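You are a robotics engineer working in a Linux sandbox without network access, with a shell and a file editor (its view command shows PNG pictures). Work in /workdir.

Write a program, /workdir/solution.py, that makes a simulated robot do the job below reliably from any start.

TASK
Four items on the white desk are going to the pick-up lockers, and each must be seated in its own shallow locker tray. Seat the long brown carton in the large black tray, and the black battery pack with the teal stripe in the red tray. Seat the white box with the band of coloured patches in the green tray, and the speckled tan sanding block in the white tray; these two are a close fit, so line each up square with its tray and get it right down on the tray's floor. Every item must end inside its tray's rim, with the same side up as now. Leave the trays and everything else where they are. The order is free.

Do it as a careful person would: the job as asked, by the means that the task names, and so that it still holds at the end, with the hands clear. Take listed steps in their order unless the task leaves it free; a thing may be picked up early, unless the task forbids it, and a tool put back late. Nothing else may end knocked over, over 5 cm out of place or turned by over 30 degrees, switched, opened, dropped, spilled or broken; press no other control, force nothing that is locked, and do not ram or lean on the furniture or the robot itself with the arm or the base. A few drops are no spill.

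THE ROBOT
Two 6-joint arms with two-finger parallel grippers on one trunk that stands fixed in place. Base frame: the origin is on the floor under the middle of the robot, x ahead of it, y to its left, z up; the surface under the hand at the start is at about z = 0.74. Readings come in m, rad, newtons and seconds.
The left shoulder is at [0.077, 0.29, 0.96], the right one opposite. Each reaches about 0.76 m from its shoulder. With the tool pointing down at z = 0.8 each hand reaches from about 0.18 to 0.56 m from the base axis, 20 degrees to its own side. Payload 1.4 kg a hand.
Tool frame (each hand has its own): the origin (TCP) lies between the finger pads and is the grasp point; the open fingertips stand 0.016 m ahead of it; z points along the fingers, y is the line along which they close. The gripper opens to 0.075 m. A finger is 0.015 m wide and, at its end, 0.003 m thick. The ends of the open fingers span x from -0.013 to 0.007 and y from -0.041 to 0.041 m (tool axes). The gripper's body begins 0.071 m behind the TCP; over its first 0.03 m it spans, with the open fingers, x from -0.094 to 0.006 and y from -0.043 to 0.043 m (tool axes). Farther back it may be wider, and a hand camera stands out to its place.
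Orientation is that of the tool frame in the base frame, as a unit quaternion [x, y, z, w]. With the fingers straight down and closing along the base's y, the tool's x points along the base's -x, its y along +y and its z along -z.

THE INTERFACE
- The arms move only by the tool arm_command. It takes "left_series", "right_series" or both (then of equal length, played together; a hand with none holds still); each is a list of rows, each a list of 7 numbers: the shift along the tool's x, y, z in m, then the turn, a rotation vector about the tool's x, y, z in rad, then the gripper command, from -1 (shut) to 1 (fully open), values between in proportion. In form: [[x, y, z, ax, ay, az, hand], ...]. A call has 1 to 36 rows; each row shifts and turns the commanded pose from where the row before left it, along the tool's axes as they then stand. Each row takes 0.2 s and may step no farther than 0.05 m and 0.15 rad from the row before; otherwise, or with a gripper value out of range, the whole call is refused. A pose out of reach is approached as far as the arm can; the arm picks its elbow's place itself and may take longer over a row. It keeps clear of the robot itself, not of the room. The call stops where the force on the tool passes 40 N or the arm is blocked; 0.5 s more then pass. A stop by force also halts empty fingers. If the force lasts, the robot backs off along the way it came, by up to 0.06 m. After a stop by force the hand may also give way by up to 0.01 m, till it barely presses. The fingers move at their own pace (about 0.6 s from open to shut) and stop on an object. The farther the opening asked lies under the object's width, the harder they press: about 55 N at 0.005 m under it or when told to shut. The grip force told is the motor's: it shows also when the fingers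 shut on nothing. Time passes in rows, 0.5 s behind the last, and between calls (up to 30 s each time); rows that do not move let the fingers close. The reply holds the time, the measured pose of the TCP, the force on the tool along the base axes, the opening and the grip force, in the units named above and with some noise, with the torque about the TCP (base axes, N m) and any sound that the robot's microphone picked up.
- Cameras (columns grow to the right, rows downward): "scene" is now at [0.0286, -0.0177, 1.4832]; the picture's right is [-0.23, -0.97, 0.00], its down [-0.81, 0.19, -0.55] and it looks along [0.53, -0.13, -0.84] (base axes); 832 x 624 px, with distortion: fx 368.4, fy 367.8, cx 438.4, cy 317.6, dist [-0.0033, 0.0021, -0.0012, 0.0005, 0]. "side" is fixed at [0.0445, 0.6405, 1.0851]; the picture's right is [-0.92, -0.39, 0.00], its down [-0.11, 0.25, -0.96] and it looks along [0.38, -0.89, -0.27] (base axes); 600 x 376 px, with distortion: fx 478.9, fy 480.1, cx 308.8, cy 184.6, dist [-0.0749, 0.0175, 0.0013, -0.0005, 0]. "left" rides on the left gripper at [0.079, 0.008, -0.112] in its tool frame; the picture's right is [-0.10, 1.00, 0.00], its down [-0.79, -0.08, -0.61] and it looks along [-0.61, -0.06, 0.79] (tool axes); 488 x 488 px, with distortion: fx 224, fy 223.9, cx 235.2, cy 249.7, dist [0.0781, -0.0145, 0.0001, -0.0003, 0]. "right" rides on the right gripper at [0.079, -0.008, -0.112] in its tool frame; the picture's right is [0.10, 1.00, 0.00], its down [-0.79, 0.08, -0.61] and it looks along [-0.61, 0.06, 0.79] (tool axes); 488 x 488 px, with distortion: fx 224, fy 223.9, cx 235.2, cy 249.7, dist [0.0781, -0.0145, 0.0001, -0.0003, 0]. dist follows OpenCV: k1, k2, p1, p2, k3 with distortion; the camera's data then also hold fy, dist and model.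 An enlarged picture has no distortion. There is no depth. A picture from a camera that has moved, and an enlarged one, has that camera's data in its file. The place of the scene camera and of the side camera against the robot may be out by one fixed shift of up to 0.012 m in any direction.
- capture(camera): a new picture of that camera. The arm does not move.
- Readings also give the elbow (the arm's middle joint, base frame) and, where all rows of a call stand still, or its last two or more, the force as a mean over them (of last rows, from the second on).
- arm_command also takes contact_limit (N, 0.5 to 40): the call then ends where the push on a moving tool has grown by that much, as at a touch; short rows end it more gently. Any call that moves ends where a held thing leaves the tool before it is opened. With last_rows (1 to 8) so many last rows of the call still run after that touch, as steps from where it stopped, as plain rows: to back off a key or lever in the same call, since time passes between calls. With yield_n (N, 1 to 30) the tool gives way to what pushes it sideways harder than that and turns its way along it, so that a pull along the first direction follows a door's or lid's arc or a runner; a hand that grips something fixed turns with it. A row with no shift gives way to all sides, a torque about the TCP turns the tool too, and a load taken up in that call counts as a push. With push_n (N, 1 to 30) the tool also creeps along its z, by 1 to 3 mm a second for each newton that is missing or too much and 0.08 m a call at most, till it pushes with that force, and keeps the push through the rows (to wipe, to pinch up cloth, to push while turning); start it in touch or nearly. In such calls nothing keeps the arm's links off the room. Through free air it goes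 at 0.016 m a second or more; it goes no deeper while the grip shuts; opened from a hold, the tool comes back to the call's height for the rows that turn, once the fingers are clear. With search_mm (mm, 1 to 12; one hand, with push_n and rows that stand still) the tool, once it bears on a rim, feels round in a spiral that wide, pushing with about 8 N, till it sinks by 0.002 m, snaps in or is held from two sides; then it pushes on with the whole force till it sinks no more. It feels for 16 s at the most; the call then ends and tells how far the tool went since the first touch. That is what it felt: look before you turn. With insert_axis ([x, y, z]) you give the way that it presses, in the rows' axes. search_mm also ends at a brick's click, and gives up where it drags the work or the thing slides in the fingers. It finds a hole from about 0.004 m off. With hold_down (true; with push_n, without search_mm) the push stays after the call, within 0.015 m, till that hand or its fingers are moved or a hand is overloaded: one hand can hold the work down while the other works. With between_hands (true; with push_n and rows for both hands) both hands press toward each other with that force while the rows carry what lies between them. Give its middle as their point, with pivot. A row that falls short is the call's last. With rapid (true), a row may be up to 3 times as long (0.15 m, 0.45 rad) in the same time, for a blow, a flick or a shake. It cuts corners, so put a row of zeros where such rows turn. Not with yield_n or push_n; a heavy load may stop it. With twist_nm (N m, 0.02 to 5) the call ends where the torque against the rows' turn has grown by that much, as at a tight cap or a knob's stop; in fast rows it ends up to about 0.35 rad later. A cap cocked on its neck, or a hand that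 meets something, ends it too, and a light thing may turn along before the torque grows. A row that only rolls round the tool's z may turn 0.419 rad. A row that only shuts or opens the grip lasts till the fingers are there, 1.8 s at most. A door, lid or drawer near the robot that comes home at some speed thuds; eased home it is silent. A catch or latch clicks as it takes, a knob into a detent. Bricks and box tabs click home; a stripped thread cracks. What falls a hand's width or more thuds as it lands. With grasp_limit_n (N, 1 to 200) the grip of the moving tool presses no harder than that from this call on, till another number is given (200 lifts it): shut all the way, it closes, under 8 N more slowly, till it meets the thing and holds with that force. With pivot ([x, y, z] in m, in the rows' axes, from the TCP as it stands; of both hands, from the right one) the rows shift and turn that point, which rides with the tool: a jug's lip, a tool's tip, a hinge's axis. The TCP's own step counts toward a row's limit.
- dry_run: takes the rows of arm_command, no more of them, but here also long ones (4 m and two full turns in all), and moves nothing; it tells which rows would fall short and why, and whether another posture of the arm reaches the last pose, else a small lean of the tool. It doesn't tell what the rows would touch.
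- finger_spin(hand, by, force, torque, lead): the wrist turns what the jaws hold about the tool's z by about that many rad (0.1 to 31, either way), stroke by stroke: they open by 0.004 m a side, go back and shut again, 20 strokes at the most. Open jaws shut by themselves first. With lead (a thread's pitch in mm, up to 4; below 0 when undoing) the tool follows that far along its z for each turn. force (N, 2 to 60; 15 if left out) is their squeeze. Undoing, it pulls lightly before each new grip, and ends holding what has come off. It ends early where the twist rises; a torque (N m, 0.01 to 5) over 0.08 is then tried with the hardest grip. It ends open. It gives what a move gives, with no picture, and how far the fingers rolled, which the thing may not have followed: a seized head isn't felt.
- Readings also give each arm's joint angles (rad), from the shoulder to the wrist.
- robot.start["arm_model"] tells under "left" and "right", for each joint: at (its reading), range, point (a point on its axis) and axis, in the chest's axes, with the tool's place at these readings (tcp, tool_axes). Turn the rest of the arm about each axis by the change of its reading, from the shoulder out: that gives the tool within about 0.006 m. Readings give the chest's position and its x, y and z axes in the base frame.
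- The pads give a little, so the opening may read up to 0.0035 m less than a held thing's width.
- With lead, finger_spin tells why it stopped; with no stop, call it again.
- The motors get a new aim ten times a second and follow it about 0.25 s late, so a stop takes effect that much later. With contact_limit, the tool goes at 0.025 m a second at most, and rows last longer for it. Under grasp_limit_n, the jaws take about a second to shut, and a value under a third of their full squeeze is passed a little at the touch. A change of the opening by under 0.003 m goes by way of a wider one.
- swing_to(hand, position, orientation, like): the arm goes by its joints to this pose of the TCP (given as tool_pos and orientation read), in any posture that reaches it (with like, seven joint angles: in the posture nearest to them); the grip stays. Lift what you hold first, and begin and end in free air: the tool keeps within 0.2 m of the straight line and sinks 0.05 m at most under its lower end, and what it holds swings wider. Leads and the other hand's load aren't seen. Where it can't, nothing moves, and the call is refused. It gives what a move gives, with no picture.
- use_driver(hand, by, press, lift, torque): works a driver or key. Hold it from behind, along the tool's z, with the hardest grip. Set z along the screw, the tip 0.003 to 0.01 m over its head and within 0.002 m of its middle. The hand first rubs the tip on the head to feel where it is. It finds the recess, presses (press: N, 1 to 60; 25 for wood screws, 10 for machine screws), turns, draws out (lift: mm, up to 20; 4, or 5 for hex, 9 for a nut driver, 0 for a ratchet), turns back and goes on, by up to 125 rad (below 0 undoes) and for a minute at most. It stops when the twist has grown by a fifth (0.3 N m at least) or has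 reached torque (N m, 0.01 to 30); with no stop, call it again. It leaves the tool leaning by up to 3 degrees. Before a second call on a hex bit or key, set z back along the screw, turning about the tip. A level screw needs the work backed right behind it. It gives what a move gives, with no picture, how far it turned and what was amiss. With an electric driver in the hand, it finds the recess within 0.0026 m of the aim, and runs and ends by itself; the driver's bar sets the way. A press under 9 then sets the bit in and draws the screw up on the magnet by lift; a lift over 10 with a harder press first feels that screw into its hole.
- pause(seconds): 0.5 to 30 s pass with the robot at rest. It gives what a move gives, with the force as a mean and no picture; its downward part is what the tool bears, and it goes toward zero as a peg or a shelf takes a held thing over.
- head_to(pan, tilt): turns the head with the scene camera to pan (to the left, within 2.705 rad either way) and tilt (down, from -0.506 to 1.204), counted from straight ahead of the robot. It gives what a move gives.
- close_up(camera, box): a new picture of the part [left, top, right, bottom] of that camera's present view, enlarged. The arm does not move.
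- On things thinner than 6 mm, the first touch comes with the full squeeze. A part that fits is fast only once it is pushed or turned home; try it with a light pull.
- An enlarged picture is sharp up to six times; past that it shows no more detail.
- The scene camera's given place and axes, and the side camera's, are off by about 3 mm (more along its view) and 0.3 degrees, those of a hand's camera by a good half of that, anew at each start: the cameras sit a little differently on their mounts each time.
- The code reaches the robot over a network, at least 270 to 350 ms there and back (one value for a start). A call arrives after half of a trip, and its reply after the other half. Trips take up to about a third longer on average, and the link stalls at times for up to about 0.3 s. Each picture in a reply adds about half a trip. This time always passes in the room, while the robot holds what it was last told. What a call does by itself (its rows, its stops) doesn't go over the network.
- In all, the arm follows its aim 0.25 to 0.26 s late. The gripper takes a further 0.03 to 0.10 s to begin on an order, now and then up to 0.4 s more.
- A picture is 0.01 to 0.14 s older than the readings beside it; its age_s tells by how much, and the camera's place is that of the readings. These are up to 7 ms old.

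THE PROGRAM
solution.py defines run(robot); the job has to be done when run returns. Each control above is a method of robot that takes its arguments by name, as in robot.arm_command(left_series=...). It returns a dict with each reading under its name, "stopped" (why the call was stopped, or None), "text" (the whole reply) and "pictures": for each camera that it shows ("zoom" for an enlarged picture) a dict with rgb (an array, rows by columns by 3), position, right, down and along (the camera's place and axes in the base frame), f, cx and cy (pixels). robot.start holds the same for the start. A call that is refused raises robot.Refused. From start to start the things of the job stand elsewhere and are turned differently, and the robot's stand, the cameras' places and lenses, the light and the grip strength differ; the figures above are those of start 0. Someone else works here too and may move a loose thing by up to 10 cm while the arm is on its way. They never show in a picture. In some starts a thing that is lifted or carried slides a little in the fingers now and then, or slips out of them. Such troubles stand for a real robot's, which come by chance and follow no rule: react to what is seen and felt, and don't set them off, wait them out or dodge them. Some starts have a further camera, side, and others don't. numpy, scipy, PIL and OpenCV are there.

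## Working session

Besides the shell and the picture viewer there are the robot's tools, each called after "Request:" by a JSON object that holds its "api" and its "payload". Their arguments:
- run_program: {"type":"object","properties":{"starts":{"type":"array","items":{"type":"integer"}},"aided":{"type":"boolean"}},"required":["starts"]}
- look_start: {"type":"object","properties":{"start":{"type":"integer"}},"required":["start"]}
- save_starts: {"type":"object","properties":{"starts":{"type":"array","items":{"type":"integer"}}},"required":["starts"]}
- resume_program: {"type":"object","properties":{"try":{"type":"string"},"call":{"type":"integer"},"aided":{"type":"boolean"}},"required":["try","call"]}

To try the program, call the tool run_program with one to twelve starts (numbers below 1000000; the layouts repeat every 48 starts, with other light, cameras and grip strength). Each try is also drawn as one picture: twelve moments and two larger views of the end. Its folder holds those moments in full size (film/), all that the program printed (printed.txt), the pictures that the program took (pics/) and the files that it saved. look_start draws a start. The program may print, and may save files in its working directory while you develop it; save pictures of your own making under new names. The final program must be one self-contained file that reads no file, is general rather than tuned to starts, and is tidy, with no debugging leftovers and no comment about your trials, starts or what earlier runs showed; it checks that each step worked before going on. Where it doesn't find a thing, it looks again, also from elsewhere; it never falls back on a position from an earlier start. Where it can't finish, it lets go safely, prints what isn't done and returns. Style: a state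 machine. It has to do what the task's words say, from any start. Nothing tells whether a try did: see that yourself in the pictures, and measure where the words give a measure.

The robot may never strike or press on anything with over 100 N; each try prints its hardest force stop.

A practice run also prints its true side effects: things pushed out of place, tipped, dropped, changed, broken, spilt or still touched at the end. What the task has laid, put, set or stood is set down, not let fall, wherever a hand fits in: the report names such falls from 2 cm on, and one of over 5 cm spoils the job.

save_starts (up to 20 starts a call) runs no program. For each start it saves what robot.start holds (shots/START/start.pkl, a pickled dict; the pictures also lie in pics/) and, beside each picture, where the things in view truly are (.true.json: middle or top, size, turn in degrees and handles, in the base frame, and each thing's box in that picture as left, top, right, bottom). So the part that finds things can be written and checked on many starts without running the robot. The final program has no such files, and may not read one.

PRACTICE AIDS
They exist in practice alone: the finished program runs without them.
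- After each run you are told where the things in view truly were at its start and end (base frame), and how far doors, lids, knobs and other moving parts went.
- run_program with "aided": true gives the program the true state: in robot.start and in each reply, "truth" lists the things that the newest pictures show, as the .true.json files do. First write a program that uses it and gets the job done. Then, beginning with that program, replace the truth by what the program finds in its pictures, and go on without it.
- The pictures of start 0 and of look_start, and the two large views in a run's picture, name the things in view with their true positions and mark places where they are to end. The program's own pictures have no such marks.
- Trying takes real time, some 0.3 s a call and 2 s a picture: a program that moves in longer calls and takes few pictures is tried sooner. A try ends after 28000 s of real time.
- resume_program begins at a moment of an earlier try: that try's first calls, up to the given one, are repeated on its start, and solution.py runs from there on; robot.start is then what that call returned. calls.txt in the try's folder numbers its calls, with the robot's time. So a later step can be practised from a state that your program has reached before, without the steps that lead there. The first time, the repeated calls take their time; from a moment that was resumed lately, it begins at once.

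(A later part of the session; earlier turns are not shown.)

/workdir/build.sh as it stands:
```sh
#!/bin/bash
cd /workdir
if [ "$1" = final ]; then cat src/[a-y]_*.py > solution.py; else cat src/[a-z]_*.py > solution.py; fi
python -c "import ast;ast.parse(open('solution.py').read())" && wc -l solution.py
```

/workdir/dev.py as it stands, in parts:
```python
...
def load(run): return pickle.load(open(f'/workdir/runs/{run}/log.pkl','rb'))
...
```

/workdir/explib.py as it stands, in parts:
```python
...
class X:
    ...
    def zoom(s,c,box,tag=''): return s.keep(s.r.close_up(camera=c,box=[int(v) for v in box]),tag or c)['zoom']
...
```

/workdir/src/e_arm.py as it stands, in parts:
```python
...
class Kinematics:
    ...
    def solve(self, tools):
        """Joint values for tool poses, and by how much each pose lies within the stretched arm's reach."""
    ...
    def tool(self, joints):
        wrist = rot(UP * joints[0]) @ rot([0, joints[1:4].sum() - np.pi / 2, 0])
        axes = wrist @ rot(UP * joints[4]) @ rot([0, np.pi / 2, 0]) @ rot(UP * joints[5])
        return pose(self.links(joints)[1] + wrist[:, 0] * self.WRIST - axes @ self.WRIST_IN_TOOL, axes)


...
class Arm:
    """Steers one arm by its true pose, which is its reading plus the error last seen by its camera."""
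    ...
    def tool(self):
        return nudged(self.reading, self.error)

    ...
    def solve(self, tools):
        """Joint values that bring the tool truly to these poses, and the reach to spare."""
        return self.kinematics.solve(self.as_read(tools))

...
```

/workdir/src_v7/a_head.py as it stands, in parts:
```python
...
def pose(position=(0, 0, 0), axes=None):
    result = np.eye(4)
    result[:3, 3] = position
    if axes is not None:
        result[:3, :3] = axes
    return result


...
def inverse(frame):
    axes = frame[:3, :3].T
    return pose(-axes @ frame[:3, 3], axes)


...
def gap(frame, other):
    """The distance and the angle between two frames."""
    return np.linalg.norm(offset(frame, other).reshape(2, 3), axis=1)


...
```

View /workdir/v/a.png

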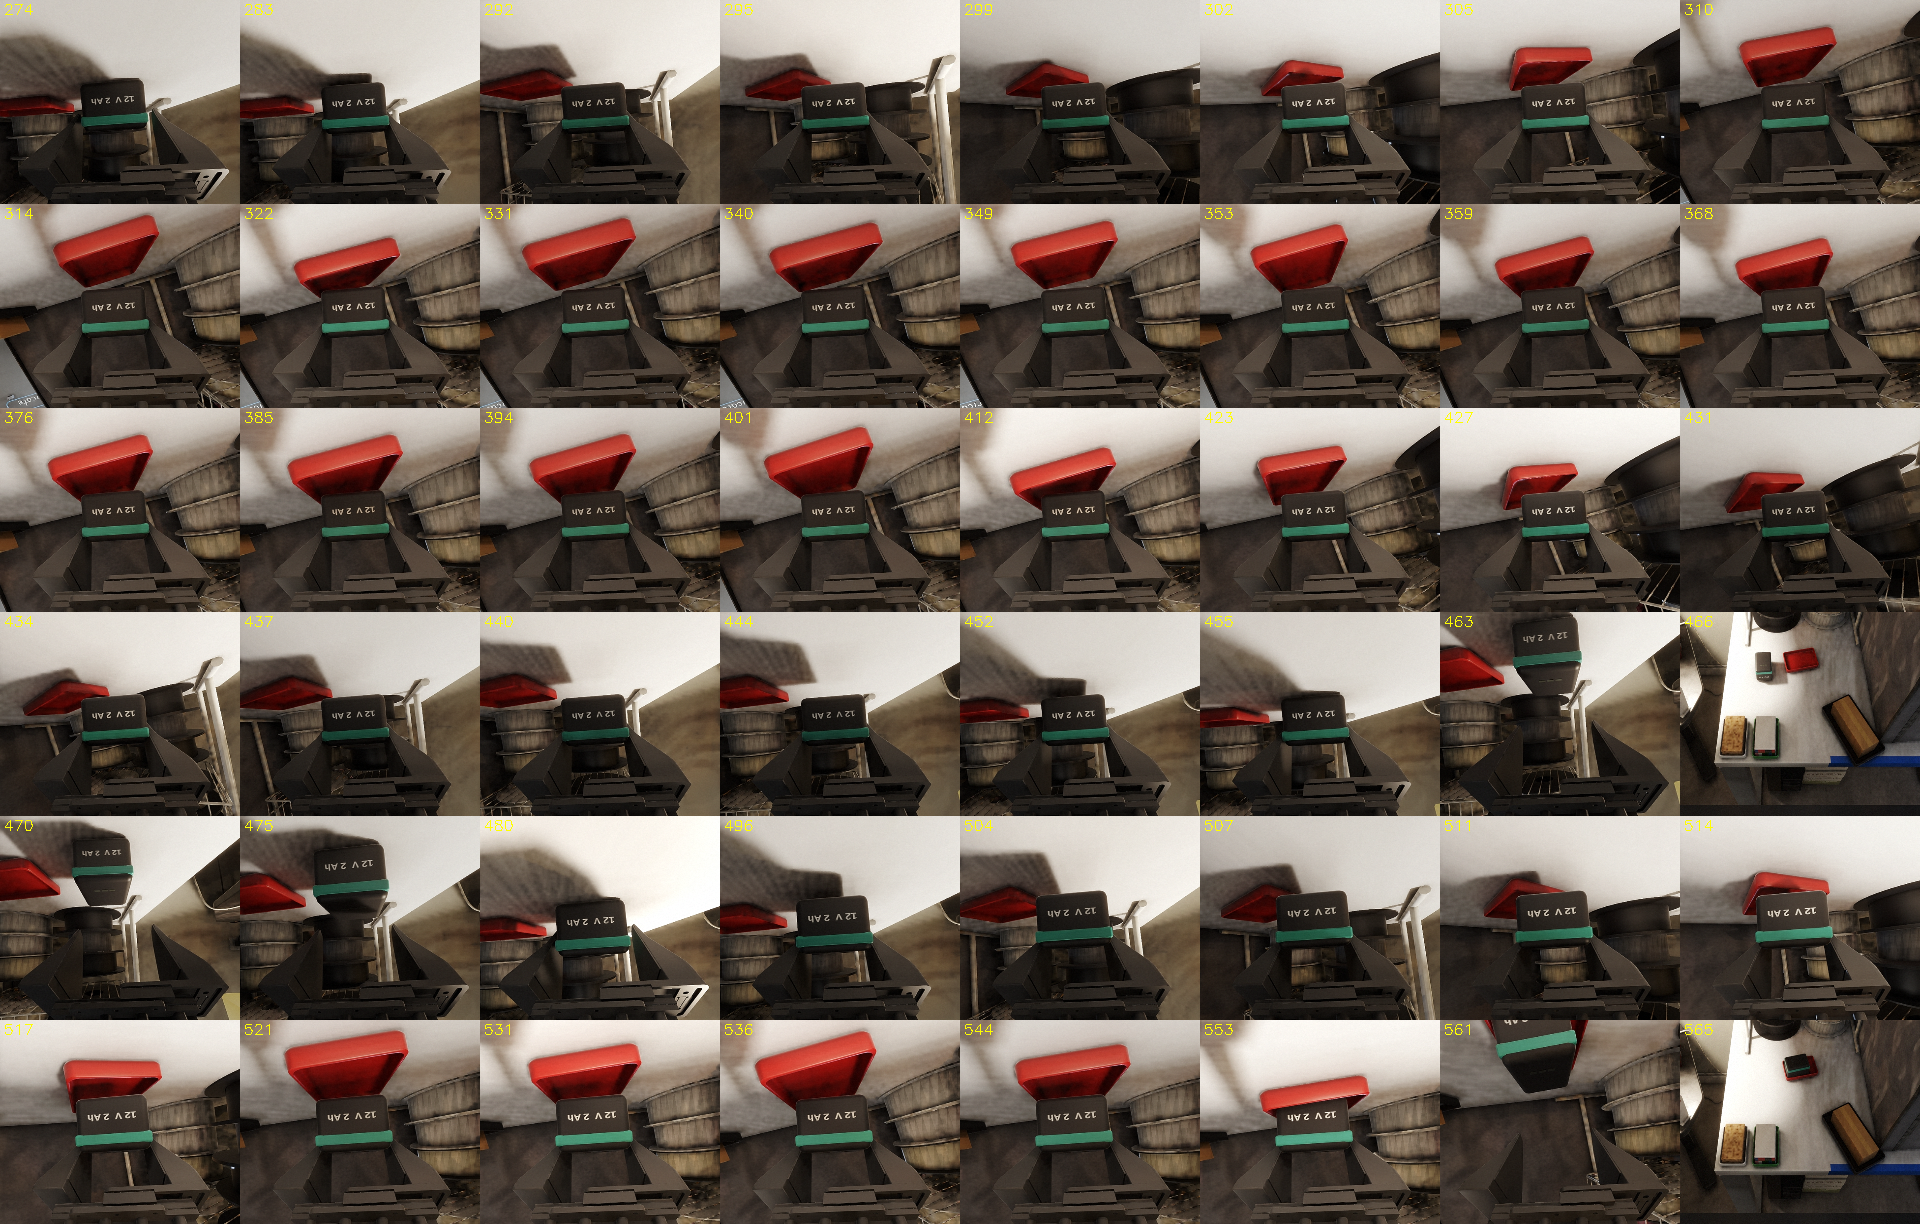

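```bash
cd /workdir; cp solution.py final_021.py; ./build.sh
```

```text
1894 solution.py
```

Request:
{"api": "run_program", "payload": {"starts": [37,36], "aided": true}}

```text
start 37: the program ran to its end; ended at 585 s after 359 calls; force stops 0; side effects: none; picture: runs/022_start37/film.png
truly, at the start (base frame, m): small carton middle [0.36, -0.079, 0.766], turned 5.0 degrees; scrap tray top [0.398, -0.227, 0.744], turned 26.0 degrees; box of colour swatches middle [0.519, 0.052, 0.762], turned 168.0 degrees; pass tray top [0.37, 0.045, 0.744], turned 0.0 degrees; sanding block middle [0.596, 0.159, 0.755], turned -32.0 degrees; bearing tray top [0.37, 0.145, 0.744], turned 0.0 degrees; battery pack middle [0.639, 0.052, 0.765], turned -91.0 degrees; reject tray top [0.67, -0.079, 0.744], turned -88.0 degrees; bearing tray middle [0.37, 0.145, 0.748], turned 0.0 degrees; scrap tray middle [0.398, -0.227, 0.75], turned 26.0 degrees; pass tray middle [0.37, 0.045, 0.748], turned 0.0 degrees; printed feather ornament middle [0.467, 0.327, 0.804], turned -30.0 degrees; computer mouse middle [0.515, 0.4, 0.763], turned -65.0 degrees; hair spray can cap middle [0.485, 0.5, 0.963], turned -82.0 degrees; reject tray middle [0.67, -0.079, 0.748], turned -88.0 degrees; hair spray can middle [0.485, 0.5, 0.855], turned -82.0 degrees
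truly, at the end (base frame, m): small carton middle [0.396, -0.228, 0.77], turned 26.0 degrees; scrap tray top [0.398, -0.227, 0.744], turned 26.0 degrees; box of colour swatches middle [0.367, 0.046, 0.766], turned 180.0 degrees; pass tray top [0.37, 0.045, 0.744], turned 0.0 degrees; sanding block middle [0.37, 0.146, 0.759], turned 0.0 degrees; bearing tray top [0.371, 0.145, 0.744], turned 0.0 degrees; battery pack middle [0.663, -0.072, 0.769], turned -171.0 degrees; reject tray top [0.668, -0.079, 0.744], turned -87.0 degrees; left tent flap middle [0.361, -0.577, 1.138], turned to 0.0 degrees (shut 0.0, open 88.0); hair spray can cap middle [0.485, 0.5, 0.963], turned -82.0 degrees; printed feather ornament middle [0.467, 0.327, 0.804], turned -30.0 degrees; bearing tray middle [0.371, 0.145, 0.748], turned 0.0 degrees; scrap tray middle [0.398, -0.227, 0.75], turned 26.0 degrees; hair spray can middle [0.485, 0.5, 0.855], turned -82.0 degrees; pass tray middle [0.37, 0.045, 0.748], turned 0.0 degrees; left tent hem middle [0.361, -0.578, 0.78], turned to 0.0 degrees (shut 0.0, open 88.0)
truly, parts that move: left tent flap turns from 0 (shut) to 88 (open) degrees: 0 at the start, 0 to 0 on the way, 0 at the end; left tent hem turns from 0 (shut) to 88 (open) degrees: 0 at the start, 0 to 0 on the way, 0 at the end; table lamp switch turns from -19 (shut) to 19 (open) degrees: 19 at the start, 19 to 19 on the way, 19 at the end
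All four items are seated.

start 36: the program ran to its end; ended at 584 s after 367 calls; force stops 0; side effects: none; picture: runs/022_start36/film.png
truly, at the start (base frame, m): small carton middle [0.411, -0.108, 0.766], turned -179.0 degrees; scrap tray top [0.49, -0.232, 0.744], turned -12.0 degrees; box of colour swatches middle [0.56, 0.045, 0.762], turned 0.0 degrees; pass tray top [0.42, 0.045, 0.744], turned 0.0 degrees; sanding block middle [0.556, 0.155, 0.755], turned -17.0 degrees; bearing tray top [0.412, 0.163, 0.744], turned -2.0 degrees; battery pack middle [0.726, 0.038, 0.765], turned 119.0 degrees; reject tray top [0.704, -0.124, 0.744], turned -124.0 degrees; bearing tray middle [0.412, 0.163, 0.748], turned -2.0 degrees; pass tray middle [0.42, 0.045, 0.748], turned 0.0 degrees; printed feather ornament middle [0.517, 0.327, 0.804], turned -30.0 degrees; scrap tray middle [0.49, -0.232, 0.75], turned -12.0 degrees; computer mouse middle [0.565, 0.4, 0.763], turned -65.0 degrees; hair spray can middle [0.535, 0.5, 0.855], turned -82.0 degrees
truly, at the end (base frame, m): small carton middle [0.489, -0.231, 0.77], turned 168.0 degrees; scrap tray top [0.49, -0.232, 0.744], turned -12.0 degrees; box of colour swatches middle [0.418, 0.044, 0.766], turned 0.0 degrees; pass tray top [0.42, 0.045, 0.744], turned 0.0 degrees; sanding block middle [0.41, 0.165, 0.759], turned -1.0 degrees; bearing tray top [0.412, 0.163, 0.744], turned -1.0 degrees; battery pack middle [0.698, -0.12, 0.769], turned 143.0 degrees; reject tray top [0.701, -0.123, 0.744], turned -126.0 degrees; left tent flap middle [0.411, -0.577, 1.138], turned to 0.0 degrees (shut 0.0, open 88.0); hair spray can cap middle [0.535, 0.5, 0.963], turned -82.0 degrees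; bearing tray middle [0.412, 0.163, 0.748], turned -1.0 degrees; printed feather ornament middle [0.517, 0.327, 0.804], turned -30.0 degrees; scrap tray middle [0.49, -0.232, 0.75], turned -12.0 degrees; hair spray can middle [0.535, 0.5, 0.855], turned -82.0 degrees; left tent hem middle [0.411, -0.578, 0.78], turned to 0.0 degrees (shut 0.0, open 88.0)
truly, parts that move: left tent flap turns from 0 (shut) to 88 (open) degrees: 0 at the start, 0 to 0 on the way, 0 at the end; left tent hem turns from 0 (shut) to 88 (open) degrees: 0 at the start, 0 to 0 on the way, 0 at the end; table lamp switch turns from -19 (shut) to 19 (open) degrees: 19 at the start, 19 to 19 on the way, 19 at the end; computer tower power button slides from 0 (shut) to 3 (open) mm: -0 at the start, -0 to -0 on the way, -0 at the end
All four items are seated.
```

```bash
cd /workdir; cp final_021.py solution.py; python st.py 022; awk '/approach battery/{f=1} f' runs/022_start37/out.txt | cut -c1-230 | tail -90
```

```text
022_start36 box:l30/s0/r54/c3 block:l25/s0/r78/c2 arton:r35/s0/r236/c7 ttery:r60/s0/r6/c43> ttery:r35/s0/r80/c19 !STOPPED 335 stopped in row 3 (right hand): the force on the  RECOVER@335 BACK_OFF@337 look#74 {'red tray'} bary:0.65(MOVED 10) END calls 367 t 583.3 cpu 49.8 qmin 0.36
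022_start37 box:l25/s0/r78/c2 block:l25/s0/r58/c3 WITHDRAW@166 WITHDRAW@178 arton:r0/s0/r112/c3 ttery:l55/s0/r92/c19 !STOPPED 270 stopped in row 4 (left hand): the held thing lef RECOVER@270 WITHDRAW@272 ttery:l55/s0/r112/c20 END calls 359 t 584.6 cpu 69.6 qmin 0.37
        mv 1 [ 4.4 -1.8  6. ] miss [-0.9  1.   0.7]mm [0.2 0.3 0.1]d sag [ 0.1 -2.  -1.  -2.2  0.3  0.3] F [1.6, -1.2, -4.6]
   STOPPED 270 stopped in row 4 (left hand): the held thing left the tool; the commanded pose is now the measured one t: 445.7
left_tool_pos: [0.6253, 0.0238, 0.8513]
left_orientation: [0.076, 0.861, -0.066, 0.498]
left_wrist_force: [-6.7, 3.6, 0.0]
left_ft_torque: [-0.07, -0.1, 0.09]
left_grip_width: 0.0091
left_grip_force: 0.0
left_joint angles: [0.506, 0.881, 0.0, 1.417, -0.192, 1.819, 0.188]
left_elbow: [0.2561
[270 t=446] recover battery
[272 t=448] withdraw battery
        mv 2 [ 0.   0.  14.8] miss [ 1.8 -1.2  6.2]mm [-0.3 -0.5 -0.1]d sag [ 0.1 -0.6 -0.5 -0.2  0.2  0.2] F [-0.8, 0.2, -2.6]
[278 t=456] survey 
        mv 29 [-403.9  277.8  191.8] miss [-2.6 -1.9  6.9]mm [ 0.3 -1.8 -0.7]d sag [ 0.1 -0.6 -0.5 -0.2  0.1  0.1] F [-0.1, -1.9, 0.0]
   search#52 caon:0.70 bary:0.66 sack:0.54 whox:0.79 gray:0.54 reay:0.60 blay:0.50 whay:0.56
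   seated ['carton', 'sanding block', 'white box'] unseen [] hard set()
[281 t=464] choose 
   plan battery left lean 55 along -23 z 40 skew 0 spare 114 cost 19.7 
[281 t=464] approach battery
        mv 27 [ 388.5 -255.3 -200.4] miss [ 4.1 13.9  3.9]mm [ 0.1 -0.1 -0. ]d sag [ 2.  -0.6  0.2 -0.2 -1.2  0.7] F [-5.2, 2.0, 1.4]
   look#53 q=0.67 err [  5.2  13.3 -11.7]mm [ 2.9  2.5 -3.8]d bary:0.73/58 reay:0.67/93
      lag [ 4.6  0.5 -2.3] F [-5.2, 2.0, 1.4] w 0.075
        mv 1 [ -4.  -12.3  -8.3] miss [3.9 2.9 1.8]mm [-0.3 -0.2  0.8]d sag [ 0.4  0.3 -0.5 -0.2  0.1 -0.3] F [-5.0, 3.8, -0.4]
   plan battery left lean 55 along -23 z 40 skew 0 spare 112 cost 20.3 
[287 t=483] descend battery
        mv 7 [ -3.9  -2.9 -37.8] miss [ 1.8 -2.2  2.2]mm [-0.1 -0.3  0.3]d sag [ 0.   0.3 -0.5 -0.2  0.1 -0.3] F [-0.3, 1.0, 2.2]
   look#54 q=0.62 err [  6.1  17.1 -12.2]mm [ 2.8  2.3 -3.6]d bary:0.68/69 reay:0.61/86
      lag [-2.6  0.3 -9.3] F [-0.3, 1.0, 2.2] w 0.075
        mv 1 [-2.5 -1.8 -1.6] miss [ 0.3 -0.8  0.2]mm [-0.3 -0.3 -0.2]d sag [ 0.   0.3  0.2 -0.4 -0.3 -0. ] F [-0.9, 0.0, 2.5]
        mv 7 [ -0.3   0.8 -39.2] miss [-5.5  1.9 -7.3]mm [ 0.8  1.3 -0.1]d sag [-0.   0.3  0.2  0.3 -0.3 -0. ] F [-3.4, 1.9, 1.9]
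        mv 2 [ 5.5 -1.9  7.3] miss [-0.7  0.2 -1.7]mm [0.2 0.2 0. ]d sag [-0.   0.3  0.2 -0.7 -0.2 -0. ] F [-2.9, 1.7, 0.0]
   look#55 q=0.60 err [  6.1  16.8 -12.9]mm [ 2.9  2.  -3.6]d bary:0.63/42 reay:0.63/75
      lag [ 2.7 -2.1  2. ] F [-2.9, 1.7, 0.0] w 0.075
        mv 1 [ 0.8 -0.1  2.3] miss [-0.   0.4 -0.4]mm [ 0.1 -0.1 -0.1]d sag [-0.   0.3  0.1 -0.7 -0.2 -0. ] F [-0.4, 0.5, -1.6]
[301 t=502] grasp battery
   width 0.0558 44.0
[303 t=505] lift battery
        mv 3 [ 0.  0. 22.] miss [ -7.6   3.3 -18.6]mm [ 1.3  2.1 -0. ]d sag [-0.   0.3  0.1 -0.6 -0.2 -0. ] F [1.1, -0.4, -4.9]
        mv 3 [ 7.6 -3.3 18.6] miss [ -8.6   4.6 -15.1]mm [1.5 2.6 0.1]d sag [-0.  -1.1 -0.4 -0.7 -0.2 -0. ] F [0.7, -0.1, -6.5]
   look#56 q=0.63 err [  5.3  15.5 -15.3]mm [ 2.5  2.6 -4. ]d reay:0.66/80
      lag [18.5 -9.2 41.5] F [0.7, -0.1, -6.5] w 0.0558 hold [-22.8  -0.4  38.9] d [ 0.2 -0.4 -0.6]mm [-0.4 -0.2  0.5]d
[308 t=511] route battery
        mv 4 [ 0.   0.  31.7] miss [-1.8  1.2 -1.1]mm [ 0.3  0.5 -0. ]d sag [-0.  -1.7 -0.8 -2.7 -0.2 -0. ] F [-0.7, 0.9, -6.2]
        mv 3 [ 12.9 -19.6   2.9] miss [-1.   0.9  5.9]mm [ 0.3 -0.3  0.4]d sag [-0.  -1.7 -1.  -2.7 -0.2 -0. ] F [-6.0, 2.5, -1.9]
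   look#57 q=0.60 err [  4.5  15.1 -12.4]mm [ 2.5  2.  -4. ]d reay:0.65/75
      lag [15.5 -6.6 21.6] F [-6.0, 2.5, -1.9] w 0.0558 hold [-23.1  -0.7  38.9] d [-0.3 -0.2 -0. ]mm [ 0.2 -0.1  0.4]d
        mv 3 [ 13.7 -19.4  -7. ] miss [ 0.7  0.8 -1.9]mm [-0.   0.2  0.2]d sag [ 0.1 -0.7 -1.4 -2.7 -0.9  0. ] F [-7.5, 2.6, -1.3]
   look#58 q=0.59 err [  4.3  15.6 -11.7]mm [ 2.   1.7 -3.7]d reay:0.64/53
      lag [13.2 -6.1 22.1] F [-7.5, 2.6, -1.3] w 0.0558 hold [-22.9  -0.4  39.8] d [0.2 0.3 0.9]mm [ 0.1 -1.5  0. ]d
        mv 3 [ 10.4 -20.4   2.3] miss [ 0.8  2.2 -1.9]mm [0.4 0.2 0.3]d sag [ 0.1 -0.7 -1.4 -2.7 -0.9  0.2] F [-7.4, 2.3, -1.6]
   look#59 q=0.56 err [  4.8  16.2 -10.9]mm [ 2.   1.9 -3.7]d reay:0.61/56
      lag [14.  -7.4 23.8] F [-7.4, 2.3, -1.6] w 0.0558 hold [-22.9  -0.5  40.2] d [-0.1 -0.1  0.4]mm [ 0.1 -1.3 -0.2]d
        mv 3 [  7.5 -20.9   0.8] miss [ 0.9  0.2 -1.2]mm [ 0.1 -0.3  0.4]d sag [ 0.1 -0.7 -1.4 -3.3 -1.1  0.2] F [-8.4, 3.2, -0.8]
   look#60 q=0.56 err [  5.5  15.3 -12.8]mm [ 1.1  1.  -2.9]d reay:0.62/69 blay:0.49/16
      lag [13.4 -5.7 25.4] F [-8.4, 3.2, -0.8] w 0.0558 hold [-23.7  -0.1  40.3] d [-0.7  0.3  0.1]mm [-0.2 -0.8  0.1]d
        mv 3 [  8.3 -17.5   2.5] miss [3.2 0.8 1.8]mm [-0.5 -0.6  0.1]d sag [ 0.2 -0.7 -1.7 -3.2 -1.7  0.3] F [-11.0, 3.8, -1.7]
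   look#61 q=0.65 err [  5.3  15.6 -11.7]mm [ 0.9  0.6 -2.4]d caon:0.78/9 reay:0.70/89 blay:0.55/30
      lag [ 8.4 -5.2 23.4] F [-11.0, 3.8, -1.7] w 0.0558 hold [-23.5  -0.2  40.7] d [ 0.2 -0.1  0.4]mm [ 0.  -1.8  0.4]d | in tray [-20.5  -0.2  43.7] yaw 6.8 h [32.2 44.4 34.9 47.2] true-mine [-2.5  0.7 -0.1]
        mv 1 [-6.  -3.6 -3.2] miss [ 1.8 -0.4  1.1]mm [-0.3 -0.4  0.2]d sag [ 0.2 -0.7 -1.7 -2.6 -1.7  0.3] F [-11.8, 4.4, -2.2]
[328 t=540] align battery
   look#62 q=0.64 err [  5.  16. -11.]mm [ 0.6  0.6 -2.4]d caon:0.77/15 reay:0.69/94 blay:0.55/37
      lag [ 7.4 -4.7 22.4] F [-11.8, 4.4, -2.2] w 0.0558 hold [-24.1  -0.3  40.9] d [-0.5 -0.1  0.2]mm [ 0.2 -1.2 -0.1]d | in tray [-16.3  -5.8  42.2] yaw 2.8 h [30.3 43.8 32.6 46.2] true-mine [-1.8  0.6 -0.5]
        mv 5 [ 4.1 -9.4 -7.7] miss [-1.1  0.9 -3.8]mm [ 0.   0.1 -0.8]d sag [ 0.2 -0.7 -1.8 -1.8 -1.7  0.6] F [-10.3, 4.9, -2.2]
        mv 1 [ 1.1 -0.9  3.8] miss [-1.1  1.5 -5.5]mm [0.3 0.7 0.1]d sag [ 0.  -0.7 -1.7 -2.2 -0.9 -0.1] F [-4.5, 2.4, -2.6]
        mv 1 [ 1.1 -1.5  5.5] miss [ 0.1 -0.2 -3.3]mm [0.2 0.2 0.3]d sag [-0.  -1.3 -1.4 -2.8 -0.9 -0.1] F [9.5, -3.5, -4.6]
   look#63 q=0.62 err [  6.3  18.8 -13.9]mm [ 1.   0.9 -2.2]d caon:0.78/10 reay:0.69/68 blay:0.49/26
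      lag [10.  -9.7 43.3] F [9.5, -3.5, -4.6] w 0.0558 hold [-23.8  -0.3  41.1] d [0.3 0.  0.2]mm [-0.1 -0.7  0.2]d | in tray [-13.6   1.8  26.7] yaw 8.5 h [17.1 30.4 15.1 28.4] true-mine [-2.1  0.6  1. ]
        mv 2 [-1.8 -3.6  6.4] miss [-0.3  1.  -4.2]mm [0.6 0.7 0.6]d sag [-0.  -1.7 -1.  -2.9 -1.  -0.1] F [10.0, -3.8, -5.0]
        mv 1 [ 0.3 -1.   4.2] miss [-0.8 -0.1 -0.4]mm [-0.   0.1  0.1]d sag [-0.  -2.2 -0.3 -3.8 -1.6 -0.1] F [4.7, -1.8, -5.0]
   look#64 q=0.63 err [  6.8  18.5 -14.3]mm [ 1.2  0.8 -2.2]d caon:0.75/10 reay:0.70/76 blay:0.53/25
      lag [ 10.  -10.2  48. ] F [4.7, -1.8, -5.0] w 0.0558 hold [-23.7  -0.1  41.3] d [0.1 0.2 0.2]mm [-0.2 -0.6  0.3]d | in tray [-9.2 -0.4 32.5] yaw 7.8 h [22.2 35.9 21.1 34.8] true-mine [-1.3  0.8  1.3]
[342 t=556] lower battery
        mv 6 [  0.3   0.4 -23. ] miss [-0.5 -0.4  5.8]mm [-0.3 -0.3 -0.3]d sag [-0.  -2.2 -0.4 -3.8 -1.8  0.1] F [-4.4, 2.2, -1.6]
   look#65 q=0.67 err [  6.4  17.2 -12.5]mm [ 1.2  0.7 -2.2]d caon:0.70/11 reay:0.72/51 blay:0.66/15
      lag [ 9.3 -7.2 26.4] F [-4.4, 2.2, -1.6] w 0.0558 hold [-24.5  -0.2  41.2] d [-0.7 -0.1 -0.1]mm [ 0.1 -0.2 -0.1]d | in tray [-6.2 -0.9 17.5] yaw 7.8 h [ 6.6 20.3  6.8 20.5] true-mine [-1.9  0.3  1.2]
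        mv 3 [ 0.9  2.7 -9.7] miss [ 1.5 -2.3  6.4]mm [-0.5 -0.9 -0.1]d sag [-0.  -1.3 -0.5 -3.8 -1.8 -0. ] F [-0.1, -0.9, -0.3]
   look#66 q=0.67 err [  5.8  16.4 -12.7]mm [ 0.9  0.4 -2.2]d caon:0.73/11 reay:0.73/46 blay:0.69/15
      lag [ 8.4 -4.8 20.6] F [-0.1, -0.9, -0.3] w 0.0558 hold [-24.2  -0.2  41.3] d [ 0.3 -0.   0.1]mm [-0.  -0.1 -0. ]d | in tray [-5.2  1.2 14.5] yaw 8.2 h [ 2.6 17.1  3.9 18.5] true-mine [-2.5  0.6  1.3]
[348 t=564] release battery
        mv 8 [ 0.  0. 75.] miss [-0.5  0.1 -2.6]mm [0. 0. 0.]d sag [ 0.   0.  -0.4  0.   0.   0. ] F [-0.7, 0.2, -2.9]
[353 t=572] inspect battery
   look#67 q=0.37 err [  9.3  15.2 -12.3]mm [ 1.5  0.5 -2.7]d bary:0.60/59 reay:0.40/27 blay:0.43/17
      lag [ 2.2 -0.5 13.3] F [-2.4, 0.5, -1.9] w 0.0749 | in tray [-5.1 -4.3  3.2] yaw 6.5 h [-0.6 -0.3 -1.3 -1. ] true-mine [-2.4 -0.3  0.8]
[356 t=575] survey 
        mv 33 [-429.6  362.5  189.9] miss [-2.9 -1.9  4.3]mm [ 0.3 -0.8  0.1]d sag [ 0.  -0.1 -0.4  0.1  0.   0. ] F [0.0, -0.8, 1.1]
   search#68 caon:0.67 bary:0.66 sack:0.52 whox:0.78 gray:0.53 reay:0.60 blay:0.49 whay:0.56
   seated ['battery', 'carton', 'sanding block', 'white box'] unseen [] hard set()
[359 t=585] choose 
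END calls 359 t 584.6 cpu 69.606582713
```

```bash
cd /workdir; cat runs/021_start37/pics/314_zoom.json | head -c 900; echo; sed -n 275,372p runs/021_start37/calls.txt | awk '{printf "%s:%s:%s ", $1,$2,substr($4,1,3)}'; echo; grep -n -B12 -A3 'withdraw' runs/022_start37/out.txt | cut -c1-200 | sed -n 1,34p
```

```text
{"position": [0.6415, 0.0777, 0.8147], "right": [0.9339, 0.1151, 0.3386], "down": [-0.354, 0.1643, 0.9207], "along": [0.0503, -0.9796, 0.1942], "f": 288.3, "cx": 233.8, "cy": 305.1, "age_s": 0.045}
275:413.4:pau 276:413.7:clo 277:416.1:arm 278:417.4:pau 279:418.7:arm 280:420.0:pau 281:421.5:arm 282:422.8:pau 283:424.2:pau 284:424.5:clo 285:426.1:arm 286:427.4:pau 287:428.4:arm 288:429.8:pau 289:431.1:pau 290:432.1:arm 291:433.4:pau 292:433.7:clo 293:435.4:arm 294:436.7:pau 295:438.1:arm 296:439.5:pau 297:440.8:pau 298:442.0:arm 299:443.3:pau 300:444.6:pau 301:445.0:clo 302:447.8:arm 303:449.1:pau 304:450.8:arm 305:452.1:pau 306:453.3:arm 307:454.6:pau 308:456.0:pau 309:456.3:clo 310:459.1:arm 311:460.4:pau 312:461.8:pau 313:462.1:clo 314:463.9:arm 315:465.2:pau 316:466.2:arm 317:467.6:pau 318:468.9:pau 319:469.2:clo 320:472.1:arm 321:473.4:pau 322:475.1:arm 323:476.4:pau 324:478.0:arm 325:479.3:pau 326:480.7:pau 327:481.0:clo 328:482.4:arm 329:483.7:pau 330:485.0:pau 331:486.1:arm 332:487.4:pau 333:489.2:arm 334:490.6:pau 335:490.9:clo 336:492.5:arm 337:493.8:pau 338:495.4:arm 339:496.8:pau 340:497.8:arm 341:499.1:pau 342:500.4:pau 343:500.8:clo 344:503.0:arm 345:504.4:pau 346:505.7:pau 347:506.9:arm 348:508.2:pau 349:509.3:arm 350:510.6:pau 351:512.0:pau 352:512.3:clo 353:514.5:arm 354:515.8:pau 355:517.0:arm 356:518.4:pau 357:519.4:arm 358:520.7:pau 359:521.0:clo 360:523.5:arm 361:524.8:pau 362:526.2:arm 363:527.5:pau 364:528.8:pau 365:529.9:arm 366:531.2:pau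 367:533.8:arm 368:535.1:pau 369:535.4:clo 370:537.5:arm 371:538.8:pau 372:540.5:arm 
140-   look#29 q=0.66 err [ 6.7 11.5 -2.7]mm [ 1.6  4.3 -3.3]d caon:0.77/13 bary:0.67/34 sack:0.75/47 whox:0.75/55 gray:0.54/63 whay:0.68/73
141-      lag [ 1.5 -1.5  4.7] F [0.2, 0.3, -1.5] w 0.075 | in tray [-1.9  2.2  5.5] yaw -0.1 h [2.1 2.2 0.9 0.9] true-mine [ 0.7 -1.2 -1.5]
142-[160 t=243] survey 
143-        mv 21 [-138.6  163.4  206.2] miss [-2.2 -1.1  1.3]mm [-0.  -0.5 -0.4]d sag [ 0.  0.  0.  0.  0. -0.] F [-0.5, -1.9, -0.5]
144-   search#30 caon:0.65 bary:0.67 sack:0.73 whox:0.79 gray:0.54 reay:0.62 blay:0.48 whay:0.58
145-   seated ['white box'] unseen [] hard set()
146-[163 t=250] choose 
147-   plan sanding block left lean 5 along 0 z 33 skew 0 spare 155 cost 3.3 
148-[163 t=250] approach sanding block
149-        mv 24 [ 148.5 -161.1 -207.7] miss [ 0.9 -0.8 -1.1]mm [-0.1  0.2 -0.1]d sag [ 0.5  0.  -0.   0.  -0.1  0.1] F [-3.2, 1.4, -0.3]
150-   look#31 q=0.59 err [8.4 8.4 0.6]mm [-0.7  4.4 -2.4]d caon:0.79/13 sack:0.74/45 whox:0.55/59 gray:0.55/66 whay:0.62/49
151-      lag [ 1.9  1.6 -1.7] F [-3.2, 1.4, -0.3] w 0.075 | in tray [-1.5  2.1  2.9] yaw 0.3 h [-3.6 -1.7 -0.5  1.4] true-mine [ 0.9 -0.6  1.1]
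152:[166 t=262] withdraw sanding block
153-        mv 2 [ 0.  0. 10.] miss [ 0.  -0.2 -1.7]mm [0.2 0.5 0.1]d sag [ 0.5  0.  -0.   0.   0.1 -0.1] F [-1.4, 0.8, -2.4]
154-[172 t=270] survey 
155-        mv 24 [-147.4  163.2  199. ] miss [-2.4  0.1  1.6]mm [ 0.1 -1.1  0.1]d sag [ 0.4 -0.6 -0.   0.   0.1 -0.1] F [0.4, -1.7, 0.8]
156-   search#32 caon:0.65 bary:0.67 sack:0.70 whox:0.77 gray:0.54 reay:0.62 blay:0.48 whay:0.58
157-   seated ['white box'] unseen [] hard set()
158-[175 t=277] choose 
159-   plan sanding block left lean 5 along 0 z 33 skew 0 spare 151 cost 3.6 
160-[175 t=277] approach sanding block
161-        mv 25 [ 147.4 -159.2 -212.1] miss [ 0.  -0.1  1.6]mm [-0.6 -0.4  0.3]d sag [ 0.6 -0.6 -0.   0.1 -0.1 -0. ] F [-3.7, 1.1, 0.4]
162-   look#33 q=0.68 err [6.1 8.7 3.5]mm [-0.   4.4 -2. ]d sack:0.79/47 whox:0.75/52 gray:0.55/58 whay:0.78/72
163-      lag [ 3.8  1.1 -0.9] F [-3.7, 1.1, 0.4] w 0.075 | in tray [-1.5  2.   6.4] yaw 0.1 h [2.7 4.  0.9 2.2] true-mine [ 0.2 -0.7 -2.4]
164:[178 t=290] withdraw sanding block
165-        mv 2 [ 0.  0. 10.] miss [ 2.2 -0.4  0.6]mm [ 0.1 -0.1  0.3]d sag [ 0.5  0.  -0.5  0.1  0.2 -0. ] F [0.0, 1.0, -1.3]
166-[184 t=298] survey 
167-        mv 25 [-147.5  159.8  198.1] miss [-1.9 -0.5  4.1]mm [ 0.2 -1.3  0.3]d sag [ 0.4 -0.2 -0.5  0.1  0.2 -0. ] F [0.3, -2.7, 1.0]
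--
251-        mv 3 [ 0.   0.  26.6] miss [-4.4  1.8 -6. ]mm [ 0.8  1.  -0.1]d sag [ 0.1 -1.8 -0.5 -2.1  0.2  0.3] F [0.7, 0.0, -5.4]
252-        mv 1 [ 4.4 -1.8  6. ] miss [-0.9  1.   0.7]mm [0.2 0.3 0.1]d sag [ 0.1 -2.  -1.  -2.2  0.3  0.3] F [1.6, -1.2, -4.6]
253-   STOPPED 270 stopped in row 4 (left hand): the held thing left the tool; the commanded pose is now the measured one t: 445.7
254-left_tool_pos: [0.6253, 0.0238, 0.8513]
255-left_orientation: [0.076, 0.861, -0.066, 0.498]
```

```bash
cd /workdir; awk '/approach battery/{f=1} f' runs/022_start36/out.txt | cut -c1-230 | awk '/^\[3[0-9][0-9] /{g=1} g' | head -80
```

```text
[315 t=507] align battery
   look#66 q=0.41 err [ 2.   4.6 -1.5]mm [-1.5 -0.   0.8]d reay:0.45/55
      lag [11.9  3.4 19.5] F [-2.6, 0.0, -1.9] w 0.0558 hold [ 2.5  2.1 42. ] d [ 0.1 -0.2 -0.1]mm [-0.1  0.1 -0.4]d | in tray [ 2.1 -1.9 44.1] yaw -1.8 h [41.1 28.  52.3 39.2] true-mine [-0.8  0.6 -0.2]
        mv 1 [-2.9 -0.3 -5.1] miss [-1.3  0.  -8.3]mm [0.  0.7 0.4]d sag [ 0.1 -0.5 -1.5 -1.7  0.4 -0.1] F [8.5, 2.2, -4.5]
        mv 2 [ 1.3 -0.   8.3] miss [-0.3 -0.6 -4.1]mm [-0.3  0.3 -0.1]d sag [ 0.1 -1.6 -0.9 -2.1 -0.1 -0.1] F [9.6, 1.8, -3.7]
        mv 1 [0.3 0.6 4.1] miss [ 0.1 -0.5 -0.9]mm [-0.2  0.1 -0.2]d sag [ 0.1 -2.2 -0.4 -2.4 -0.1 -0. ] F [9.7, 2.8, -4.1]
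   look#67 q=0.42 err [ 2.   2.7 -2.6]mm [-1.3 -0.1  0.9]d reay:0.46/55
      lag [13.8  7.  40.8] F [9.7, 2.8, -4.1] w 0.0558 hold [ 2.4  2.2 42. ] d [-0.1  0.1  0.1]mm [ 0. -0.  0.]d | in tray [-2.4 -1.8 37.1] yaw -2.0 h [34.6 21.  45.3 31.7] true-mine [-0.1  0.3 -0.1]
        mv 1 [-0.2  3.   2.1] miss [-0.5 -1.5 -0.2]mm [-0.   0.1  0.2]d sag [ 0.1 -2.4 -0.2 -2.5  0.2 -0. ] F [2.2, -0.8, -4.7]
        mv 1 [0.5 1.5 0.2] miss [ 0.2  0.2 -0.1]mm [ 0.2 -0.1 -0.1]d sag [ 0.3 -2.4 -0.6 -2.5  0.2  0.2] F [0.8, -0.8, -2.9]
   look#68 q=0.43 err [ 2.4  1.8 -1.9]mm [-1.2 -0.1  0.8]d reay:0.46/56
      lag [12.9  8.4 32.9] F [0.8, -0.8, -2.9] w 0.0558 hold [ 2.5  2.2 42. ] d [ 0.1 -0.1 -0.1]mm [-0.1  0.  -0.1]d | in tray [-0.4 -1.  39.8] yaw -2.3 h [36.9 23.5 48.1 34.7] true-mine [-0.3  0.7 -0.8]
[330 t=525] lower battery
        mv 7 [ -0.6   1.1 -24.6] miss [ 2.3  0.8 11.9]mm [ 0.3 -0.6 -0. ]d sag [ 0.3 -2.3 -1.1 -2.1  0.1  0.2] F [0.4, -0.2, -1.4]
   look#69 q=0.45 err [ 2.4  2.  -1.4]mm [-1.2  0.1  0.8]d reay:0.49/52
      lag [11.   7.7 17.7] F [0.4, -0.2, -1.4] w 0.0558 hold [ 3.3  2.1 48.4] d [ 0.8 -0.   6.4]mm [0.1 2.5 0. ]d | in tray [ 4.7 -3.3 21.7] yaw -1.5 h [17.2  3.4 31.9 18.2] true-mine [-1.2 -0.1 -0.5]
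   STOPPED 335 stopped in row 3 (right hand): the force on the tool changed by as much as was asked; the commanded pose now lies on the row's line, as far along as the tool got t: 534.1
left_tool_pos: [0.2215, 0.3, 1.065]
left_orientation: [0.0, 0.922, -0.001, 0.388]
left_wrist_force: [-1.1, -0.8, -0.4]
left_ft_torque: [-0.01, -0.02, 0.03]
left_grip_width: 0.0751
left_grip_force: 0.0
left_joint angles: [-0.005, -0.909, 0.0, 2.122, 1.131, 1.566, -0.003]
left_elbow: [-0.128,
[335 t=534] recover battery
[337 t=537] back_off battery
        mv 4 [ 0.  0. 30.] miss [-12.2  -3.2 -22.4]mm [-0.9  3.4 -0.1]d sag [ 0.2 -0.4 -0.4  0.4  0.1  0.1] F [-0.2, -0.6, -4.9]
        mv 3 [12.2  3.2 22.4] miss [ 0.3 -0.1  8.8]mm [ 0.1 -0.4  0. ]d sag [ 0.2 -1.  -2.4  0.   0.1  0. ] F [6.4, 1.0, -3.0]
   look#70 q=0.44 err [ 4.7  1.4 -1.9]mm [-1.  -0.4  1.9]d reay:0.49/43
      lag [12.7  3.7 29.6] F [6.4, 1.0, -3.0] w 0.0558 hold [ 4.   2.2 48. ] d [ 0.7  0.1 -0.4]mm [-0.4 -0.3 -0.2]d | in tray [ 2.9 -4.3 55.5] yaw 0.5 h [51.2 37.6 65.4 51.8] true-mine [-0.3  0.6 -0.3]
[343 t=544] route battery
        mv 2 [ -3.7   2.1 -10.1] miss [-0.5  2.   8.8]mm [ 0.4 -0.4 -0.1]d sag [ 0.2 -1.  -2.4 -0.5  0.1  0. ] F [-6.2, -2.5, -3.0]
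[345 t=549] align battery
   look#71 q=0.43 err [ 4.9  0.9 -1.2]mm [-0.9 -0.7  2.1]d reay:0.48/42
      lag [ 9.9  4.8 13.7] F [-6.2, -2.5, -3.0] w 0.0558 hold [ 4.1  2.1 48. ] d [ 0.  -0.1 -0. ]mm [0.3 0.  0.2]d | in tray [ 1.6  0.7 54.9] yaw -1.8 h [51.9 38.  63.8 49.9] true-mine [ 0.3  0.4 -0.8]
        mv 3 [  0.4  -1.3 -15.6] miss [-1.2  0.4 -0. ]mm [-0.1  0.3  0.1]d sag [ 0.2  0.2 -3.  -0.5 -0.   0. ] F [-2.3, -2.0, -1.6]
   look#72 q=0.42 err [ 4.6  0.6 -0.7]mm [-0.4 -0.5  2.1]d reay:0.47/50
      lag [11.3  3.7 13.5] F [-2.3, -2.0, -1.6] w 0.0558 hold [ 3.8  2.3 48.2] d [-0.2  0.1  0.2]mm [0.2 0.  0.3]d | in tray [-0.6  1.3 39.4] yaw -2.4 h [36.5 23.4 47.4 34.3] true-mine [ 0.2  1.1 -0.5]
[349 t=552] lower battery
        mv 7 [  1.2  -0.1 -24.3] miss [3.6 1.3 1.7]mm [ 0.5 -0.6 -0.1]d sag [ 0.2  0.2 -3.  -0.5 -0.   0. ] F [5.6, 1.2, -0.5]
   look#73 q=0.43 err [ 4.6  1.3 -0.4]mm [-0.6 -0.2  2. ]d reay:0.47/52
      lag [6.8 2.4 8.4] F [5.6, 1.2, -0.5] w 0.0558 hold [ 3.2  2.4 48.5] d [-0.6  0.1  0.3]mm [ 0.   0.1 -0.1]d | in tray [ 4.8 -2.1 17.2] yaw -2.1 h [14.3  0.6 25.8 12.1] true-mine [-0.8 -0.1 -1.1]
[353 t=558] release battery
        mv 8 [-9.7 -2.8 75. ] miss [2.7 2.  8.6]mm [ 0.4 -1.4 -0. ]d sag [ 0.   0.2 -1.6  0.6  0.   0. ] F [-2.3, -0.4, -1.3]
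        mv 1 [-2.7 -2.  -8.6] miss [ 1.8  0.3 10.4]mm [ 0.5 -1.   0.2]d sag [ 0.   0.2 -2.3  1.8  0.   0. ] F [1.8, 1.4, 0.6]
[361 t=572] inspect battery
   look#74 q=0.49 err [12.8  2.4 -0.7]mm [-0.8 -0.4  1.4]d bary:0.68/56 reay:0.16/26 MISSING {'red tray'}
      lag [-1.3 -1.7 -6.7] F [1.2, 0.5, 0.8] w 0.0748 | in tray [ 3.8 -2.   3.6] yaw -3.0 h [-0.4 -0.7 -0.1 -0.4] true-mine [-2.9  6.   0.4]
[364 t=574] survey 
        mv 30 [-460.3 -178.1  176.1] miss [-5.5 -2.7  5.5]mm [ 0.1 -1.  -0.3]d sag [ 0.   0.9 -2.3  1.8 -0.   0. ] F [-0.5, 1.8, 0.6]
   search#75 caon:0.67 bary:0.65(MOVED 10) sack:0.65 whox:0.80 gray:0.57 reay:0.67 blay:0.45 whay:0.71
   seated ['battery', 'carton', 'sanding block', 'white box'] unseen [] hard set()
[367 t=583] choose 
END calls 367 t 583.3 cpu 49.865783435
```

```bash
cd /workdir; export OMP_NUM_THREADS=1 OPENBLAS_NUM_THREADS=1; cat > u1.py <<'EOF'
from dev import *
import sys
run=sys.argv[1]; lo,hi=int(sys.argv[2]),int(sys.argv[3]); side=sys.argv[4]
class R: pass
r=R(); r.start=pickle.load(open('shots/13/start.pkl','rb')); arm=Arm(r,side)
fs=sorted(glob.glob(f'runs/{run}/pics/*zoom.json'))
calls=[l.split() for l in open(f'runs/{run}/calls.txt') if l[0].isdigit()]
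k=0; seq=''; t0=0
for c in calls:
    t=float(c[1])
    if c[3]=='close_up':
        f=fs[k]; k+=1; n=int(f.split('/')[-1][:3])
        if lo<=n<=hi:
            j=json.load(open(f)); axes=np.column_stack([j['right'],j['down'],j['along']]); tool=pose(j['position'],Rotation.from_matrix(axes).as_matrix())@inverse(arm.mount)
            q,sp=arm.kinematics.solve(tool); print(n,c[0],f'{seq:45s}',np.round(tool[:3,3]*1000),'q',np.round(np.degrees(q)),f'spare {sp*1000:.1f}')
        seq=''
    else: seq+=f'A{t-t0:.1f} ' if c[3]=='arm_command' else '.'
    t0=t
EOF
python u1.py 021_start37 283 423 left; python u1.py 021_start37 514 561 left; python - <<'EOF'
import sys; sys.path.insert(0,'/workdir')
from dev import *
L=load('022_start37')
for i in (30,32):
    e=L[i]
    for n in ('sanding block','white tray'): print(i,n,gap(e['things'][n],e['before'][n]))
EOF
```

```text
283 247 A2.0 .A1.4 ..A1.2 ..                          [609.  45. 802.] q [-30.  54.  82.  -9.  25. -21.] spare 90.0
292 255 A2.1 .A1.0 ..A1.7 .                           [615.  30. 838.] q [-29.  51.  82.  -8.  15. -12.] spare 87.8
295 258 A1.8 .                                        [623.  15. 835.] q [-28.  53.  78.  -8.   4.  -3.] spare 80.2
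299 262 A2.4 ..                                       [633.  -2. 836.] q [-26.  57.  70.  -3.  -8.   5.] spare 61.8
302 265 A2.0 .                                        [638. -18. 831.] q [-25.  61.  66.  -4. -17.  14.] spare 51.9
305 268 A2.4 .                                        [646. -35. 835.] q [-25.  65.  57.  -0. -27.  24.] spare 36.7
310 272 A3.3 ..                                       [652. -53. 835.] q [-24.  72.  44.   6. -37.  34.] spare 17.9
314 276 A2.8 ..                                       [650. -59. 835.] q [-23.  78.  33.  14. -44.  42.] spare 7.6
322 284 A2.4 .A1.3 .A1.5 ..                           [655. -66. 823.] q [-24.  78.  37.   7. -40.  37.] spare 10.2
331 292 A1.6 .A1.0 ..A1.0 .                           [655. -69. 834.] q [-25.  76.  38.   6. -40.  37.] spare 11.9
340 301 A1.7 .A1.4 ..A1.2 ..                          [653. -68. 830.] q [-24.  77.  38.   6. -41.  37.] spare 11.6
349 309 A2.8 .A1.7 .A1.2 ..                           [644. -62. 835.] q [-24.  75.  39.  12. -40.  37.] spare 12.0
353 313 A2.8 ..                                       [644. -61. 837.] q [-26.  74.  36.  18. -34.  41.] spare 9.5
359 319 A1.8 .A1.0 ..                                 [644. -64. 825.] q [-26.  76.  36.  16. -33.  40.] spare 9.8
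368 327 A2.9 .A1.7 .A1.6 ..                           [640. -60. 825.] q [-26.  76.  33.  21. -33.  40.] spare 7.6
376 335 A1.4 ..A1.1 .A1.8 .                           [641. -66. 828.] q [-27.  73.  40.  14. -32.  38.] spare 13.4
385 343 A1.6 .A1.6 .A1.0 ..                           [642. -74. 820.] q [-27.  75.  39.  12. -31.  36.] spare 12.0
394 352 A2.2 ..A1.2 .A1.1 ..                          [639. -67. 825.] q [-27.  71.  46.   9. -29.  37.] spare 20.4
401 359 A2.2 .A1.2 .A1.0 .                            [641. -67. 828.] q [-26.  74.  39.  15. -34.  40.] spare 12.0
412 369 A2.5 .A1.4 ..A1.1 .A2.6 .                     [641. -68. 814.] q [-27.  72.  46.   6. -30.  37.] spare 20.3
423 380 A2.1 .A1.7 .A1.7 ..A3.4 ..                    [628. -49. 836.] q [-29.  61.  64.  -3. -19.  28.] spare 49.2
514 467 A1.9 .                                        [631. -35. 824.] q [-28.  62.  61.   1. -13.  11.] spare 43.6
517 470 A2.7 .                                        [639. -56. 828.] q [-27.  68.  50.   6. -23.  20.] spare 25.8
521 473 A3.1 .                                        [641. -74. 831.] q [-27.  76.  34.  16. -33.  30.] spare 8.0
531 483 A1.7 ..A1.1 ..A1.2 ..                         [641. -68. 829.] q [-26.  77.  33.  18. -34.  31.] spare 7.4
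536 488 A3.3 .A1.0 .                                  [639. -78. 830.] q [-28.  72.  43.   9. -29.  34.] spare 17.2
544 496 A2.2 .A1.3 .A1.1 ..                           [637. -69. 825.] q [-26.  75.  37.  15. -34.  31.] spare 10.8
553 504 A1.6 ..A1.0 .A2.3 .                           [639. -67. 803.] q [-26.  78.  36.  13. -34.  31.] spare 9.9
561 512 A1.4 A1.2 .A2.4 .A1.2 .                       [635. -64. 880.] q [-26.  70.  34.  23. -34.  31.] spare 8.3
30 sanding block [0.0051 0.1222]
30 white tray [0.0005 0.0045]
32 sanding block [0.0066 0.1402]
32 white tray [0.0005 0.0031]
```

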